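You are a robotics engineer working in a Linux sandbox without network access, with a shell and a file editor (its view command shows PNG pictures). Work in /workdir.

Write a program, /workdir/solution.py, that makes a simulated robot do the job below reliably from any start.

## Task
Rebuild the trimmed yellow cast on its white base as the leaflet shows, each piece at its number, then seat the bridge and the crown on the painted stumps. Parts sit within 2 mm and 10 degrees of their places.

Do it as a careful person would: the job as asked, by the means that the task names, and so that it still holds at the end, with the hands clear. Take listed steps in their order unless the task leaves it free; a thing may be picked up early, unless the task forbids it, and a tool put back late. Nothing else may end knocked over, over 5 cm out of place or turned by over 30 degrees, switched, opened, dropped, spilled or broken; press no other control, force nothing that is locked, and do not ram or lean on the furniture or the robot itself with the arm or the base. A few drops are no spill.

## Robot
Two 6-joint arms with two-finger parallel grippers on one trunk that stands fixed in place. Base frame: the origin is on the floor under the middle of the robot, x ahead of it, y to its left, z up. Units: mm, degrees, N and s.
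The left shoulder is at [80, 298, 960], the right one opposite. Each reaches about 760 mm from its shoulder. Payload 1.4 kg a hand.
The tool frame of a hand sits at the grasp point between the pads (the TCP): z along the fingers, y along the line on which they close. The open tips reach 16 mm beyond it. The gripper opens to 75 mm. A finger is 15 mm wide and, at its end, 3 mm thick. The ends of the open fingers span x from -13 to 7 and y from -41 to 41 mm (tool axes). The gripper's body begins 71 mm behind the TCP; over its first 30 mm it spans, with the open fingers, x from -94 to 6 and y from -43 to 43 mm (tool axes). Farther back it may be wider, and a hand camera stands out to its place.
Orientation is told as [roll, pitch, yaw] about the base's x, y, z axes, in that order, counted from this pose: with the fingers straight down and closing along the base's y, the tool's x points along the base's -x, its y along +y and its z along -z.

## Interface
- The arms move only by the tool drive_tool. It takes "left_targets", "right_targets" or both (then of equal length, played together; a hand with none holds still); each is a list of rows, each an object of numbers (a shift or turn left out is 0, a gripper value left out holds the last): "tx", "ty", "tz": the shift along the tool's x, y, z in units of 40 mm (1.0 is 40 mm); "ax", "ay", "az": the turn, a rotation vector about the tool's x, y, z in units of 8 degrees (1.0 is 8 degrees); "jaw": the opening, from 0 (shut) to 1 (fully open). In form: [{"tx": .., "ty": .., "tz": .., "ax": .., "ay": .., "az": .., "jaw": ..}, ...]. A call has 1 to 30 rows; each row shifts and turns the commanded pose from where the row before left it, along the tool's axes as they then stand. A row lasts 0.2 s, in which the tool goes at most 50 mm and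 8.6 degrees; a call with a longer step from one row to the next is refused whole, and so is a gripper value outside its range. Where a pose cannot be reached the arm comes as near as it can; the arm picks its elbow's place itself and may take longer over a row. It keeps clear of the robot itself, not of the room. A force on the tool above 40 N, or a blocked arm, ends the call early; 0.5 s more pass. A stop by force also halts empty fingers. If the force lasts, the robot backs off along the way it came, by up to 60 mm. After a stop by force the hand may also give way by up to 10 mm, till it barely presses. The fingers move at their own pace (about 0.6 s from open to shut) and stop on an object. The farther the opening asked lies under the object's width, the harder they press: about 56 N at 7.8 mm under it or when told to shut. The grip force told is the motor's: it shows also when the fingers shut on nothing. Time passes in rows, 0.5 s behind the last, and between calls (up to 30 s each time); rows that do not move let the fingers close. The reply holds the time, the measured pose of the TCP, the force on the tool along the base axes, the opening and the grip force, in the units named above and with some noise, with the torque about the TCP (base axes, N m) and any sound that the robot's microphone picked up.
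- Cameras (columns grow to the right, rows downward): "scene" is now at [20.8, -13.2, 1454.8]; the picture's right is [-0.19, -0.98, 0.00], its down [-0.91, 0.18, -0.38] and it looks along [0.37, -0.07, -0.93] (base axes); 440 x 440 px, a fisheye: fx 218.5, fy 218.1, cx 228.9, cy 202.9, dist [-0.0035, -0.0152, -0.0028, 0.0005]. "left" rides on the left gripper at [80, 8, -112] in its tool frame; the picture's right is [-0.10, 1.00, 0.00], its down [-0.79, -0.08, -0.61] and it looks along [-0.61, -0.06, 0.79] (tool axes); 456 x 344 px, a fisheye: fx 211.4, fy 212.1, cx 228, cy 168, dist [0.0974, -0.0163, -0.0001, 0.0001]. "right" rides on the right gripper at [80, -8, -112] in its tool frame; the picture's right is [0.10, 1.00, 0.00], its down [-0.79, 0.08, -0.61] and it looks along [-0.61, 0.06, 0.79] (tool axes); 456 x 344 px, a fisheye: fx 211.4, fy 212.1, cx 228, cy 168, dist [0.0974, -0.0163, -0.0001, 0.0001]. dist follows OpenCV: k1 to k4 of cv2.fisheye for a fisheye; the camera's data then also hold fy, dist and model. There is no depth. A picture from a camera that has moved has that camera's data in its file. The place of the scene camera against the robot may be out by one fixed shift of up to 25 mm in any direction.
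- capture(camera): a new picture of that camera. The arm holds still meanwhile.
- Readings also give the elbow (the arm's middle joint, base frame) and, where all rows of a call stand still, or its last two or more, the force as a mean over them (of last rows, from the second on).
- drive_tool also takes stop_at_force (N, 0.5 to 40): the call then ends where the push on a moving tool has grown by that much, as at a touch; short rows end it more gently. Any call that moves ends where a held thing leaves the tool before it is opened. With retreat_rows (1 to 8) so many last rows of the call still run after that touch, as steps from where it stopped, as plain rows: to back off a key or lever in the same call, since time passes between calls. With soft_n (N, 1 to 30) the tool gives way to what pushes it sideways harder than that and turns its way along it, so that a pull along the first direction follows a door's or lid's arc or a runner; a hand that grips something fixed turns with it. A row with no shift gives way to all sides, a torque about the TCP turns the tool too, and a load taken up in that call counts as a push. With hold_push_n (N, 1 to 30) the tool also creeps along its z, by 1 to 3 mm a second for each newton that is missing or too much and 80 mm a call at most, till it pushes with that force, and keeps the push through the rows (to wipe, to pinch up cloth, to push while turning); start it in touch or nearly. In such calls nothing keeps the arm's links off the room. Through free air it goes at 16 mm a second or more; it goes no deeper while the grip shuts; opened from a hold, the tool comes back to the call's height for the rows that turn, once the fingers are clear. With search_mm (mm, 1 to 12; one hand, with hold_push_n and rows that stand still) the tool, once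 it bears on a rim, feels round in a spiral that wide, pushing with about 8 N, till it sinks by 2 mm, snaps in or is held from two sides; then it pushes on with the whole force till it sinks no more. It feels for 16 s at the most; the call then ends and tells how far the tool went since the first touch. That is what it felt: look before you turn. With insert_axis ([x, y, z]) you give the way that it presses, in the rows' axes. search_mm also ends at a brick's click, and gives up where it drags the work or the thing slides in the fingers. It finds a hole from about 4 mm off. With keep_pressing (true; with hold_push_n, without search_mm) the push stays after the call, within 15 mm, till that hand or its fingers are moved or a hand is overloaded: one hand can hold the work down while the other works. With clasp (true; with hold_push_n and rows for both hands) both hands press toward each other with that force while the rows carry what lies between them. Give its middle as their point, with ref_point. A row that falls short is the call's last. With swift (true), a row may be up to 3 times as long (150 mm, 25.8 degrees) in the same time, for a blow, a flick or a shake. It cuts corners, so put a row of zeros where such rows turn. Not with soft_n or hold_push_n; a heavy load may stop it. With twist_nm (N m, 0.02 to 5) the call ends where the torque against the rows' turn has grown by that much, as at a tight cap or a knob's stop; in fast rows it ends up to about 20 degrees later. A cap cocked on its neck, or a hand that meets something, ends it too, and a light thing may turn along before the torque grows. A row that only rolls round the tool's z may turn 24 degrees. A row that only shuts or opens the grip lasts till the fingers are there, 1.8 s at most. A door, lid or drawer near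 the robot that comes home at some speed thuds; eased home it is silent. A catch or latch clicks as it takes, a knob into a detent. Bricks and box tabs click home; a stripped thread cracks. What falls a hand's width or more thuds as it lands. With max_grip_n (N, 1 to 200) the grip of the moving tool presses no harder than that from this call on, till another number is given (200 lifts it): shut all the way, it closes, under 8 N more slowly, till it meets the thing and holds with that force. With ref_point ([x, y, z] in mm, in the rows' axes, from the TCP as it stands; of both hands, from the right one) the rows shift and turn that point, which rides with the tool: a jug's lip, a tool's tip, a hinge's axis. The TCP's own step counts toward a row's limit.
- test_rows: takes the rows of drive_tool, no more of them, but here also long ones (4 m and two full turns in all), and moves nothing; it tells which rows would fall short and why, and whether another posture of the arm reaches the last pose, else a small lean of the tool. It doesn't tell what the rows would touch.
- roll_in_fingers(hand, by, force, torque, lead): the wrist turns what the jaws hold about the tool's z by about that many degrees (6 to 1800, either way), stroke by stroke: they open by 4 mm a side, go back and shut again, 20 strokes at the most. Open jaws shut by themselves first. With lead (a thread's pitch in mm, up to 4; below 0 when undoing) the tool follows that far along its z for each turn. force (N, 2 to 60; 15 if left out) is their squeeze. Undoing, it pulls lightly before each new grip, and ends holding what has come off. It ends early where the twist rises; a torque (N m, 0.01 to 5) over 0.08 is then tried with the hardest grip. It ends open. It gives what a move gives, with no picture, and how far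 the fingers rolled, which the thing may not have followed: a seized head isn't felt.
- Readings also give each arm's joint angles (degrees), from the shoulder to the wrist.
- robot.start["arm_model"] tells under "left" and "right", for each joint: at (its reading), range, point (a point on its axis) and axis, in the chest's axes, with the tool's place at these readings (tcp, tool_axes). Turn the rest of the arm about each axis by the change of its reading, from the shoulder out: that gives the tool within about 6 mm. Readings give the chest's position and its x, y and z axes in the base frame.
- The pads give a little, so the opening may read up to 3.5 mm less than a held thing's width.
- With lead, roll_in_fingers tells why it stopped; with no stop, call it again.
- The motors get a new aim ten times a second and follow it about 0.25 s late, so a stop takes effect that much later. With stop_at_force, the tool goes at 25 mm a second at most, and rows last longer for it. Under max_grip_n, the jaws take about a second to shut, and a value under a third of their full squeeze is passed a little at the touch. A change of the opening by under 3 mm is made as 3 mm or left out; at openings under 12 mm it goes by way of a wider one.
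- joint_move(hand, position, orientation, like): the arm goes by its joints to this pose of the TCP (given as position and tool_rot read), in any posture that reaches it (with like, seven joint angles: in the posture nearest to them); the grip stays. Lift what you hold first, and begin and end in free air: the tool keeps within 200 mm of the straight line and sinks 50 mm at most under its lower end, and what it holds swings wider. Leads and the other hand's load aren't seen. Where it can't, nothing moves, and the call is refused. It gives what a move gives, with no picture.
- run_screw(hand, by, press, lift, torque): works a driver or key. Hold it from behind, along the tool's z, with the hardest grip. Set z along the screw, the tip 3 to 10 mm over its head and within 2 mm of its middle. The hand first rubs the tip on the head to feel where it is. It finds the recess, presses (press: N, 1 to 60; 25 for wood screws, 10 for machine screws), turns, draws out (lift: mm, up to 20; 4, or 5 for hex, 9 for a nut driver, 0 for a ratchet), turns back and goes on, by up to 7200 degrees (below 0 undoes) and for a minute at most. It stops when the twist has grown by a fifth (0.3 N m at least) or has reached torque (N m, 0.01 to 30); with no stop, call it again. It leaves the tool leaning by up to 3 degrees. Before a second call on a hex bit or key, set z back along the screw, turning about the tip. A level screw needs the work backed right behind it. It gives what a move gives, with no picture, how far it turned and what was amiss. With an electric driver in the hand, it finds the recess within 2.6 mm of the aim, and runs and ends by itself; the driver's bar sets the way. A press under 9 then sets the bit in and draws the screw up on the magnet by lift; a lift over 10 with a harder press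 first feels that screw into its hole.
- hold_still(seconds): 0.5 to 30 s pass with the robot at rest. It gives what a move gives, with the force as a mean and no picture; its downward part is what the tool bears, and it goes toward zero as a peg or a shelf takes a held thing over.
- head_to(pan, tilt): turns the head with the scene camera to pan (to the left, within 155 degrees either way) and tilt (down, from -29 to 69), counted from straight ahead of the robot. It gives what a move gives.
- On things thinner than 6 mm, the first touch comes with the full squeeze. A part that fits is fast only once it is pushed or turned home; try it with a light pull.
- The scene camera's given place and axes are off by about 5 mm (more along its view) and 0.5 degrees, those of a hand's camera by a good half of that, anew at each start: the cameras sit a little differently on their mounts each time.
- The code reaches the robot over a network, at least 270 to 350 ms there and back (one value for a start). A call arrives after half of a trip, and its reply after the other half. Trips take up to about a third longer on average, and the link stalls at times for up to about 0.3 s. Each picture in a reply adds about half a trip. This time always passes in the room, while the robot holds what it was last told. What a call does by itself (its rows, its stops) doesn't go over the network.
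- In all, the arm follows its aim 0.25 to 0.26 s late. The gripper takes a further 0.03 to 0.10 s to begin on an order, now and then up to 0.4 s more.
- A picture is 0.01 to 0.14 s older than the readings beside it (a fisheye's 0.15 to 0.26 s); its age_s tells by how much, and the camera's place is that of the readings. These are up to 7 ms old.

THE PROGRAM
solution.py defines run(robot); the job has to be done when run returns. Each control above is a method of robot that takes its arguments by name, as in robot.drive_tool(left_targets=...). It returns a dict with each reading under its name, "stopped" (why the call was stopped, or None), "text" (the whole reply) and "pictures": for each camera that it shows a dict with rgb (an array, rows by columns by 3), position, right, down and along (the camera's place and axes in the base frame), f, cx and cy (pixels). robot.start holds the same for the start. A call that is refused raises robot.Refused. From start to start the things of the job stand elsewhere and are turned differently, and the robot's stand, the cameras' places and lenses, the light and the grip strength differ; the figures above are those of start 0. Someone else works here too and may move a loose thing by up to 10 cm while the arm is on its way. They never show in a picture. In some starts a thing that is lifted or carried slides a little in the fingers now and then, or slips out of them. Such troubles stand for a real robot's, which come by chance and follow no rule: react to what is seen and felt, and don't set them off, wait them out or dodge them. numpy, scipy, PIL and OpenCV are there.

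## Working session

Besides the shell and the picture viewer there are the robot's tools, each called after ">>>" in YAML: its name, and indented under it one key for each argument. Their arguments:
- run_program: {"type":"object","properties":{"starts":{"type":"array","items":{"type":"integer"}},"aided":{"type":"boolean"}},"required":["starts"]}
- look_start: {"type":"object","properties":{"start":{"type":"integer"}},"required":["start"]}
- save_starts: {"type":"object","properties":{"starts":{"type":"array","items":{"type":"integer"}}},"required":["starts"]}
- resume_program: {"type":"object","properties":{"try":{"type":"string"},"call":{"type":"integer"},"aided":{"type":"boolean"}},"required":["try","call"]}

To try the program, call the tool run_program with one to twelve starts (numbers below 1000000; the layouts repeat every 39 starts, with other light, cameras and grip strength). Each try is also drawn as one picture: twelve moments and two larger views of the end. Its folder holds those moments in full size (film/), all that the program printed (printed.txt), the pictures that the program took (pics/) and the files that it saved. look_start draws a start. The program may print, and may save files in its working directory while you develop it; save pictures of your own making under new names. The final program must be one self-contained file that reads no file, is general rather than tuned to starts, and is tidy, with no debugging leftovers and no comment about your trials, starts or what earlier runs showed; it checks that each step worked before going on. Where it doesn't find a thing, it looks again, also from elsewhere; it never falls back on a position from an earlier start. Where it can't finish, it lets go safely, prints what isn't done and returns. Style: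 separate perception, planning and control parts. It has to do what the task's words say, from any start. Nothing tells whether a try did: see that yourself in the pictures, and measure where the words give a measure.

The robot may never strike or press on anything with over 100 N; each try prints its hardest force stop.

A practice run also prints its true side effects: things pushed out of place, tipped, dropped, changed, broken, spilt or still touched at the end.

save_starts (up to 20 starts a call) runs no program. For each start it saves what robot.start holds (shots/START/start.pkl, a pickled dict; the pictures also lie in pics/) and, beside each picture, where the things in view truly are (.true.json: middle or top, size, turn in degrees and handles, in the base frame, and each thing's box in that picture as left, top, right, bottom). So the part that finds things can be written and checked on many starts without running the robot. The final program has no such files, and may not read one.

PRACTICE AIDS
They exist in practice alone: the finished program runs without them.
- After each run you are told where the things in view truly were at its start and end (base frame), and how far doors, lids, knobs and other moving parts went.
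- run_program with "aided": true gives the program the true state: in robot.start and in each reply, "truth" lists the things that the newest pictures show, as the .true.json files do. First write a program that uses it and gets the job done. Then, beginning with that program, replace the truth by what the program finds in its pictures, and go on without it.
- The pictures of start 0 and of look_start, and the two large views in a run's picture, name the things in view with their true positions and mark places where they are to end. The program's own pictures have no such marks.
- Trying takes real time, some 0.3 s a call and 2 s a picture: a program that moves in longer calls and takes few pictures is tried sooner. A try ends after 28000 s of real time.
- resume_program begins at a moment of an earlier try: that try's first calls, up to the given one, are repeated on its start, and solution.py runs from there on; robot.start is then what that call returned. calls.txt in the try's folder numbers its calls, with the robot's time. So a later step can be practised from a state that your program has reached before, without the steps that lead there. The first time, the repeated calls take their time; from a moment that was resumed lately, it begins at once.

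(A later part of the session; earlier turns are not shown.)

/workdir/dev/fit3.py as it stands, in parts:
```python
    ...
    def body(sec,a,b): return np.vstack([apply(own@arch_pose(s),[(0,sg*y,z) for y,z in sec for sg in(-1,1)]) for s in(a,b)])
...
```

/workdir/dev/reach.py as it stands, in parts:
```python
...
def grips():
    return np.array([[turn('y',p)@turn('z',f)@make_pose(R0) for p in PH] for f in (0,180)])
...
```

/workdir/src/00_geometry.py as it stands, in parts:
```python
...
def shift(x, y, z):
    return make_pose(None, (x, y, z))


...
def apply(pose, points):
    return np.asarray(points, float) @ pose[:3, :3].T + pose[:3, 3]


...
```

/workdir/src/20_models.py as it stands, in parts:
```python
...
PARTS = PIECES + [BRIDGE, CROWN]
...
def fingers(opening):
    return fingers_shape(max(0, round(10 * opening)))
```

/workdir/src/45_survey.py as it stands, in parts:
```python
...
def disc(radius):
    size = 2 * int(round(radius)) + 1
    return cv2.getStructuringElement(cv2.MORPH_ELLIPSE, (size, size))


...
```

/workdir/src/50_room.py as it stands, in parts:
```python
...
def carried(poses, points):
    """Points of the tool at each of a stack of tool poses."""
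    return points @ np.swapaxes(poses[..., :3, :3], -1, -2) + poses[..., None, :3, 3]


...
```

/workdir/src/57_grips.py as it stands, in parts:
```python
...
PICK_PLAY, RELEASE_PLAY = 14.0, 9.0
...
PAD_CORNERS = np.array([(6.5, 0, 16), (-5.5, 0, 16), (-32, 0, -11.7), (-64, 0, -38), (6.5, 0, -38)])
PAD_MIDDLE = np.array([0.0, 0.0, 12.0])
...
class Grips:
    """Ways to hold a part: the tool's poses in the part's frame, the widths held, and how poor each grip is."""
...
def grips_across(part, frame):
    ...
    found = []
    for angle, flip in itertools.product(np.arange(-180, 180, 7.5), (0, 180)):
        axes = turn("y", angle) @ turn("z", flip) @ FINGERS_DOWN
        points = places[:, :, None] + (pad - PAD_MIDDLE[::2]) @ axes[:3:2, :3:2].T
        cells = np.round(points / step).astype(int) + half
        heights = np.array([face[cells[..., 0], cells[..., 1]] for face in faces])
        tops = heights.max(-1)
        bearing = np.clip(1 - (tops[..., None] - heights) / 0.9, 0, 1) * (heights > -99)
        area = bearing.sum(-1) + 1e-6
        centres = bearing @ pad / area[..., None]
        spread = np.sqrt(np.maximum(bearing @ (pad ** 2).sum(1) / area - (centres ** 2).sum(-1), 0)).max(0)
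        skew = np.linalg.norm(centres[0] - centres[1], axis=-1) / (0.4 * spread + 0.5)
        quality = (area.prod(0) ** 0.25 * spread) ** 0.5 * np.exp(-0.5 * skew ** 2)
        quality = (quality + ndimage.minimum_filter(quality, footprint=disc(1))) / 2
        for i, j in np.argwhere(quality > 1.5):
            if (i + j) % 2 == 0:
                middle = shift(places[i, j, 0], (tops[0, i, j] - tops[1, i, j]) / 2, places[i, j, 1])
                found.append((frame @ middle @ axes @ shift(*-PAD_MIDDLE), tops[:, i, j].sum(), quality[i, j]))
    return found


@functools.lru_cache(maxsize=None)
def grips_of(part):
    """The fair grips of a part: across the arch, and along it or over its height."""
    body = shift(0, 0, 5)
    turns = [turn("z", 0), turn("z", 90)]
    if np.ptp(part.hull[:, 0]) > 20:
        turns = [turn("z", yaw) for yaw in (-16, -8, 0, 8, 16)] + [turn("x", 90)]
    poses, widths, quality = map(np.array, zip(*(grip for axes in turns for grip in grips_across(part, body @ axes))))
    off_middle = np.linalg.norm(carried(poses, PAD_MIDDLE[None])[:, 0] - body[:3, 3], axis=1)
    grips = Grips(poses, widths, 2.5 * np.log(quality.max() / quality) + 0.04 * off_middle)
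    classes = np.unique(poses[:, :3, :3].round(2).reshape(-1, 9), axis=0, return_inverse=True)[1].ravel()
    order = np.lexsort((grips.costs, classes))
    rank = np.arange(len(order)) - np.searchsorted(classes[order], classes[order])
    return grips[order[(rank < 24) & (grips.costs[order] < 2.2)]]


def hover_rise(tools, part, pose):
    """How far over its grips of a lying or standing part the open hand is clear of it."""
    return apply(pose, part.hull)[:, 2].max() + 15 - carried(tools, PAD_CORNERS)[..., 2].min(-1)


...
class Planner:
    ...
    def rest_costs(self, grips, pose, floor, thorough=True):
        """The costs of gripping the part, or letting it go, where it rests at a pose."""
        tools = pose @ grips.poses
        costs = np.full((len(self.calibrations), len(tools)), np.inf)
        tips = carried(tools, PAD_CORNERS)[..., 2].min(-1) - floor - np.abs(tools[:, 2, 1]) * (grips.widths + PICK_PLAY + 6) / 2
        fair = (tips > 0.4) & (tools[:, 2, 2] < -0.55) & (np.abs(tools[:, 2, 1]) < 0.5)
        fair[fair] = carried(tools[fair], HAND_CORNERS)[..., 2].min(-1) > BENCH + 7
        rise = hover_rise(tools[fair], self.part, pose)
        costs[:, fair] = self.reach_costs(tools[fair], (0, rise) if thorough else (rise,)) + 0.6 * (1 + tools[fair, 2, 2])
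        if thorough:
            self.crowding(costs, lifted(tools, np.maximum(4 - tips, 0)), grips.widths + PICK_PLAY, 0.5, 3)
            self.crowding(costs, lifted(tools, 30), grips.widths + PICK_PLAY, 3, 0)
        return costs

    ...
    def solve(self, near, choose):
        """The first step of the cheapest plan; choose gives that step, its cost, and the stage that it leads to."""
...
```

```bash
cd /workdir && python - <<'E'
s=open('/workdir/src/57_grips.py').read()
a=s.index('    off_middle = np.linalg.norm'); b=s.index('def hover_rise')
s=s[:a]+'''    fair = [fair_grips(pose @ poses, widths, 0.0) for pose in [shift(0, 0, -0.3 * part.entry)] + part.rests]
    usual = quality[fair[0] & (poses[:, 2, 2] < -0.9) & (np.abs(poses[:, 1, 1]) > 0.9)].max()
    off_middle = np.linalg.norm(carried(poses, PAD_MIDDLE[None])[:, 0] - body[:3, 3], axis=1)
    costs = 2.5 * np.maximum(np.log(usual / quality), -0.1) + 0.04 * off_middle
    classes = np.unique(poses[:, :3, :3].round(2).reshape(-1, 9), axis=0, return_inverse=True)[1].ravel()
    keep = np.zeros(len(costs), bool)
    for first, second in itertools.combinations_with_replacement(fair, 2):
        order = np.array([k for k in np.lexsort((costs, classes)) if first[k] and second[k] and costs[k] < 2.5], int)
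        keep[order[np.arange(len(order)) - np.searchsorted(classes[order], classes[order]) < 4]] = True
    return Grips(poses, widths, costs)[keep]


'''+s[b:]
s=s.replace('''@functools.lru_cache(maxsize=None)
def grips_of''','''def tip_heights(tools, widths):
    """The height of the lowest point of the open fingers."""
    return carried(tools, PAD_CORNERS)[..., 2].min(-1) - np.abs(tools[..., 2, 1]) * (widths + PICK_PLAY + 6) / 2


def fair_grips(tools, widths, floor):
    """Which tool poses come from above, close about level and keep the fingers over a floor."""
    return (tip_heights(tools, widths) > floor + 0.3) & (tools[:, 2, 2] < -0.55) & (np.abs(tools[:, 2, 1]) < 0.5)


@functools.lru_cache(maxsize=None)
def grips_of''')
s=s.replace('''        tips = carried(tools, PAD_CORNERS)[..., 2].min(-1) - floor - np.abs(tools[:, 2, 1]) * (grips.widths + PICK_PLAY + 6) / 2
        fair = (tips > 0.4) & (tools[:, 2, 2] < -0.55) & (np.abs(tools[:, 2, 1]) < 0.5)
''','''        tips, fair = tip_heights(tools, grips.widths) - floor, fair_grips(tools, grips.widths, floor)
''')
s=s.replace('''            if (i + j) % 2 == 0:
                middle = shift(places[i, j, 0], (tops[0, i, j] - tops[1, i, j]) / 2, places[i, j, 1])
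                found.append((frame @ middle @ axes @ shift(*-PAD_MIDDLE), tops[:, i, j].sum(), quality[i, j]))
''','''            middle = shift(places[i, j, 0], (tops[0, i, j] - tops[1, i, j]) / 2, places[i, j, 1])
            found.append((frame @ middle @ axes @ shift(*-PAD_MIDDLE), tops[:, i, j].sum(), quality[i, j]))
''')
s=s.replace("quality > 1.5","quality > 1.2")
open('/workdir/src/57_grips.py','w').write(s)
E
cat > dev/t_g.py <<'E'
exec(open('/workdir/dev/env.py').read())
ims=[]
for p in PARTS:
    t=time.time(); g=grips_of(p); tip=carried(g.poses,np.array([[0.5,0,16.]]))[:,0]
    print(p.name,len(g.costs),'%.1fs'%(time.time()-t),'axes',[int((np.abs(g.poses[:,k,1])>.8).sum()) for k in range(3)],'rests',len(p.rests))
    tilt=np.degrees(np.arctan2(g.poses[:,0,2],-g.poses[:,2,2])); ok=fair_grips(g.poses,g.widths,.3*p.entry)&(np.abs(g.poses[:,1,1])>.9)
    row=''
    for a in (-30,0,30):
      for f in (1,-1):
        v=np.flatnonzero(ok&(np.abs(tilt-a)<3)&(g.poses[:,1,1]*f>0))
        if len(v): k=v[g.costs[v].argmin()]; row+=' %d%s(%.0f,%.1f,%.1f y%d w%.1f c%.2f)'%(a,'+-'[f<0],*tip[k],np.degrees(np.arctan(-g.poses[k,0,1]/g.poses[k,1,1])),g.widths[k],g.costs[k])
    print('   ',row)
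E
python dev/t_g.py
```

```text
red die 1235 2.2s axes [635, 600, 0] rests 8
     -30+(-5,0.1,6.3 y0 w14.0 c0.28) -30-(-2,0.1,7.3 y0 w14.0 c0.87) 0+(-0,0.1,4.0 y0 w14.0 c0.14) 0-(0,0.1,4.0 y0 w14.0 c0.14) 30+(2,0.1,7.3 y0 w14.0 c0.85) 30-(5,0.1,6.3 y0 w14.0 c0.28)
gap piece 1220 1.8s axes [625, 595, 0] rests 6
     -30+(-7,0.2,6.3 y0 w14.0 c0.35) -30-(-2,0.2,7.3 y0 w14.0 c1.11) 0+(-0,0.2,4.0 y0 w14.0 c0.15) 0-(0,0.2,4.0 y0 w14.0 c0.16) 30+(2,0.2,7.3 y0 w14.0 c1.07) 30-(5,0.2,6.3 y0 w14.0 c0.32)
blue die 1257 2.0s axes [665, 592, 0] rests 8
     -30+(-5,0.1,6.3 y0 w14.0 c0.32) -30-(-3,0.1,7.3 y0 w14.0 c0.86) 0+(-2,0.1,4.0 y0 w14.0 c0.13) 0-(2,0.1,4.0 y0 w14.0 c0.13) 30+(3,0.1,7.3 y0 w14.0 c0.86) 30-(5,0.1,6.3 y0 w14.0 c0.32)
short front piece 1965 3.5s axes [0, 1489, 476] rests 8
     -30+(-10,1.2,6.3 y0 w16.3 c0.24) -30-(-10,2.3,7.3 y-16 w14.3 c1.45) 0+(7,1.6,4.0 y15 w14.7 c1.05) 0-(-8,1.7,4.0 y-16 w14.3 c1.03) 30+(9,2.2,7.3 y15 w14.7 c1.81) 30-(7,1.2,6.3 y0 w16.3 c0.12)
long front piece 1667 2.8s axes [0, 1274, 393] rests 8
     -30+(8,1.4,6.3 y15 w14.5 c0.72) -30-(7,1.3,7.3 y15 w14.5 c1.22) 0+(10,2.0,4.0 y15 w14.4 c0.48) 0-(12,2.6,7.0 y15 w14.5 c1.28) 30+(12,2.5,7.3 y15 w14.5 c1.23) 30-(11,1.6,9.3 y0 w16.8 c1.52)
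green die 1333 2.0s axes [736, 597, 0] rests 8
     -30+(-5,0.2,6.3 y0 w14.0 c0.30) -30-(-2,0.2,7.3 y0 w14.0 c0.94) 0+(-0,0.2,4.0 y0 w14.0 c0.13) 0-(0,0.2,4.0 y0 w14.0 c0.12) 30+(2,0.2,7.3 y0 w14.0 c0.95) 30-(7,0.2,6.3 y0 w14.0 c0.33)
molar piece 1142 1.8s axes [551, 591, 0] rests 6
     -30+(-5,0.1,6.3 y0 w14.0 c0.29) -30-(-2,0.1,7.3 y0 w14.0 c0.93) 0+(-0,0.1,4.0 y0 w14.0 c0.14) 0-(0,0.1,4.0 y0 w14.0 c0.14) 30+(2,0.1,7.3 y0 w14.0 c0.95) 30-(5,0.1,6.3 y0 w14.0 c0.29)
bridge 3048 3.5s axes [0, 2394, 654] rests 9
     -30+(-5,0.0,4.8 y0 w10.4 c-0.08) -30-(-3,-0.0,5.8 y0 w10.4 c1.42) 0+(1,0.0,2.5 y0 w10.4 c0.08) 0-(2,-0.0,2.5 y0 w10.4 c0.20) 30+(3,0.0,5.8 y0 w10.4 c1.42) 30-(10,-0.0,6.3 y0 w10.1 c0.27)
crown 1458 1.8s axes [650, 808, 0] rests 10
     -30+(-7,0.0,4.8 y0 w10.3 c0.23) -30-(-3,-0.0,5.8 y0 w10.3 c1.18) 0+(-2,0.0,2.5 y0 w10.3 c0.17) 0-(-1,-0.0,2.5 y0 w10.3 c0.17) 30+(3,0.0,5.8 y0 w10.3 c1.18) 30-(7,-0.0,4.8 y0 w10.3 c0.23)
```

```bash
cd /workdir && python - <<'E'
s=open('/workdir/src/57_grips.py').read()
a=s.index('        area = bearing.sum(-1) + 1e-6'); b=s.index('    return found')
s=s[:a]+'''        bearing /= bearing.sum(-1, keepdims=True) + 1e-9
        centres = bearing @ pad
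        spreads = (np.einsum("sijp,pa,pb->sijab", bearing, pad, pad, optimize=True) - centres[..., None] * centres[..., None, :]).mean(0)
        apart = (centres[0] - centres[1])[..., None]
        skew = (apart * np.linalg.solve(spreads + 0.5 * np.eye(2), apart)).sum((-1, -2))
        size = np.maximum(np.linalg.det(spreads), 0) ** 0.25
        quality = (size + ndimage.minimum_filter(size, footprint=disc(1))) / 2 * np.exp(-1.2 * skew)
        for i, j in np.argwhere(quality > 0.5):
            tool = frame @ shift(places[i, j, 0], (tops[0, i, j] - tops[1, i, j]) / 2, places[i, j, 1]) @ axes @ shift(*-PAD_MIDDLE)
            u, v = centres[:, i, j].mean(0)
            found.append((tool, tops[:, i, j].sum(), quality[i, j], apply(tool, (u, 0, v))))
'''+s[b:]
s=s.replace("poses, widths, quality = map","poses, widths, quality, contacts = map")
s=s.replace('''    off_middle = np.linalg.norm(carried(poses, PAD_MIDDLE[None])[:, 0] - body[:3, 3], axis=1)
    costs = 2.5 * np.maximum(np.log(usual / quality), -0.1) + 0.04 * off_middle
''','''    costs = 2.0 * np.maximum(np.log(usual / quality), -0.05) + 0.07 * np.linalg.norm(contacts - body[:3, 3], axis=1)
''')
open('/workdir/src/57_grips.py','w').write(s)
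E
python dev/t_g.py
```

```text
red die 1406 2.5s axes [798, 608, 0] rests 8
     -30+(-7,0.1,6.3 y0 w14.0 c0.21) -30-(-2,0.1,7.3 y0 w14.0 c0.76) 0+(-0,0.1,4.0 y0 w14.0 c0.21) 0-(0,0.1,4.0 y0 w14.0 c0.21) 30+(2,0.1,7.3 y0 w14.0 c0.75) 30-(7,0.1,6.3 y0 w14.0 c0.22)
gap piece 1237 2.2s axes [631, 606, 0] rests 6
     -30+(-8,0.2,6.3 y0 w14.0 c0.20) -30-(-3,0.2,7.3 y0 w14.0 c0.86) 0+(-0,0.2,4.0 y0 w14.0 c0.16) 0-(0,0.2,4.0 y0 w14.0 c0.16) 30+(2,0.2,7.3 y0 w14.0 c0.85) 30-(8,0.2,6.3 y0 w14.0 c0.19)
blue die 1312 2.3s axes [741, 571, 0] rests 8
     -30+(-7,0.1,6.3 y0 w14.0 c0.22) -30-(-3,0.1,7.3 y0 w14.0 c0.72) 0+(-2,0.1,4.0 y0 w14.0 c0.17) 0-(2,0.1,4.0 y0 w14.0 c0.17) 30+(3,0.1,7.3 y0 w14.0 c0.72) 30-(7,0.1,6.3 y0 w14.0 c0.22)
short front piece 2122 4.1s axes [0, 1691, 431] rests 8
     -30+(-11,1.2,6.3 y0 w16.3 c0.11) -30-(4,1.0,7.3 y15 w14.9 c1.36) 0+(2,0.9,4.0 y8 w15.0 c0.54) 0-(-2,0.9,4.0 y-8 w15.0 c0.28) 30+(9,2.2,7.3 y15 w14.7 c1.63) 30-(10,1.2,6.3 y0 w16.3 c0.57)
long front piece 1714 3.7s axes [0, 1375, 339] rests 8
     -30+(7,1.2,6.3 y15 w14.8 c0.86) -30-(3,0.6,7.3 y7 w14.8 c1.29) 0+(8,1.5,4.0 y15 w14.5 c0.66) 0-(-4,1.3,4.0 y-16 w15.5 c0.52) 30+(6,0.9,7.3 y8 w14.7 c1.14) 30-(13,2.0,6.3 y0 w17.4 c1.23)
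green die 1349 2.5s axes [740, 609, 0] rests 8
     -30+(-8,0.2,6.3 y0 w14.0 c0.23) -30-(-2,0.2,7.3 y0 w14.0 c0.79) 0+(-0,0.2,4.0 y0 w14.0 c0.20) 0-(0,0.2,4.0 y0 w14.0 c0.20) 30+(2,0.2,7.3 y0 w14.0 c0.80) 30-(8,0.2,6.3 y0 w14.0 c0.22)
molar piece 1199 2.4s axes [587, 612, 0] rests 6
     -30+(-8,0.1,6.3 y0 w14.0 c0.21) -30-(-3,0.1,7.3 y0 w14.0 c0.77) 0+(-0,0.1,4.0 y0 w14.0 c0.19) 0-(0,0.1,4.0 y0 w14.0 c0.19) 30+(3,0.1,7.3 y0 w14.0 c0.77) 30-(8,0.1,6.3 y0 w14.0 c0.19)
bridge 3187 4.5s axes [0, 2579, 608] rests 9
     -30+(-5,0.0,4.8 y0 w10.4 c-0.05) -30-(-3,-0.0,5.8 y0 w10.4 c0.96) 0+(-2,0.0,2.5 y0 w10.4 c0.11) 0-(2,-0.0,2.5 y0 w10.4 c0.12) 30+(3,0.0,5.8 y0 w10.4 c0.96) 30-(11,0.1,4.8 y0 w10.5 c-0.08)
crown 1364 2.1s axes [576, 788, 0] rests 10
     -30+(-7,0.0,4.8 y0 w10.3 c0.06) -30-(-3,-0.0,5.8 y0 w10.3 c0.89) 0+(-2,0.0,2.5 y0 w10.3 c0.16) 0-(-1,-0.0,2.5 y0 w10.3 c0.16) 30+(3,0.0,5.8 y0 w10.3 c0.89) 30-(7,-0.0,4.8 y0 w10.3 c0.06)
```

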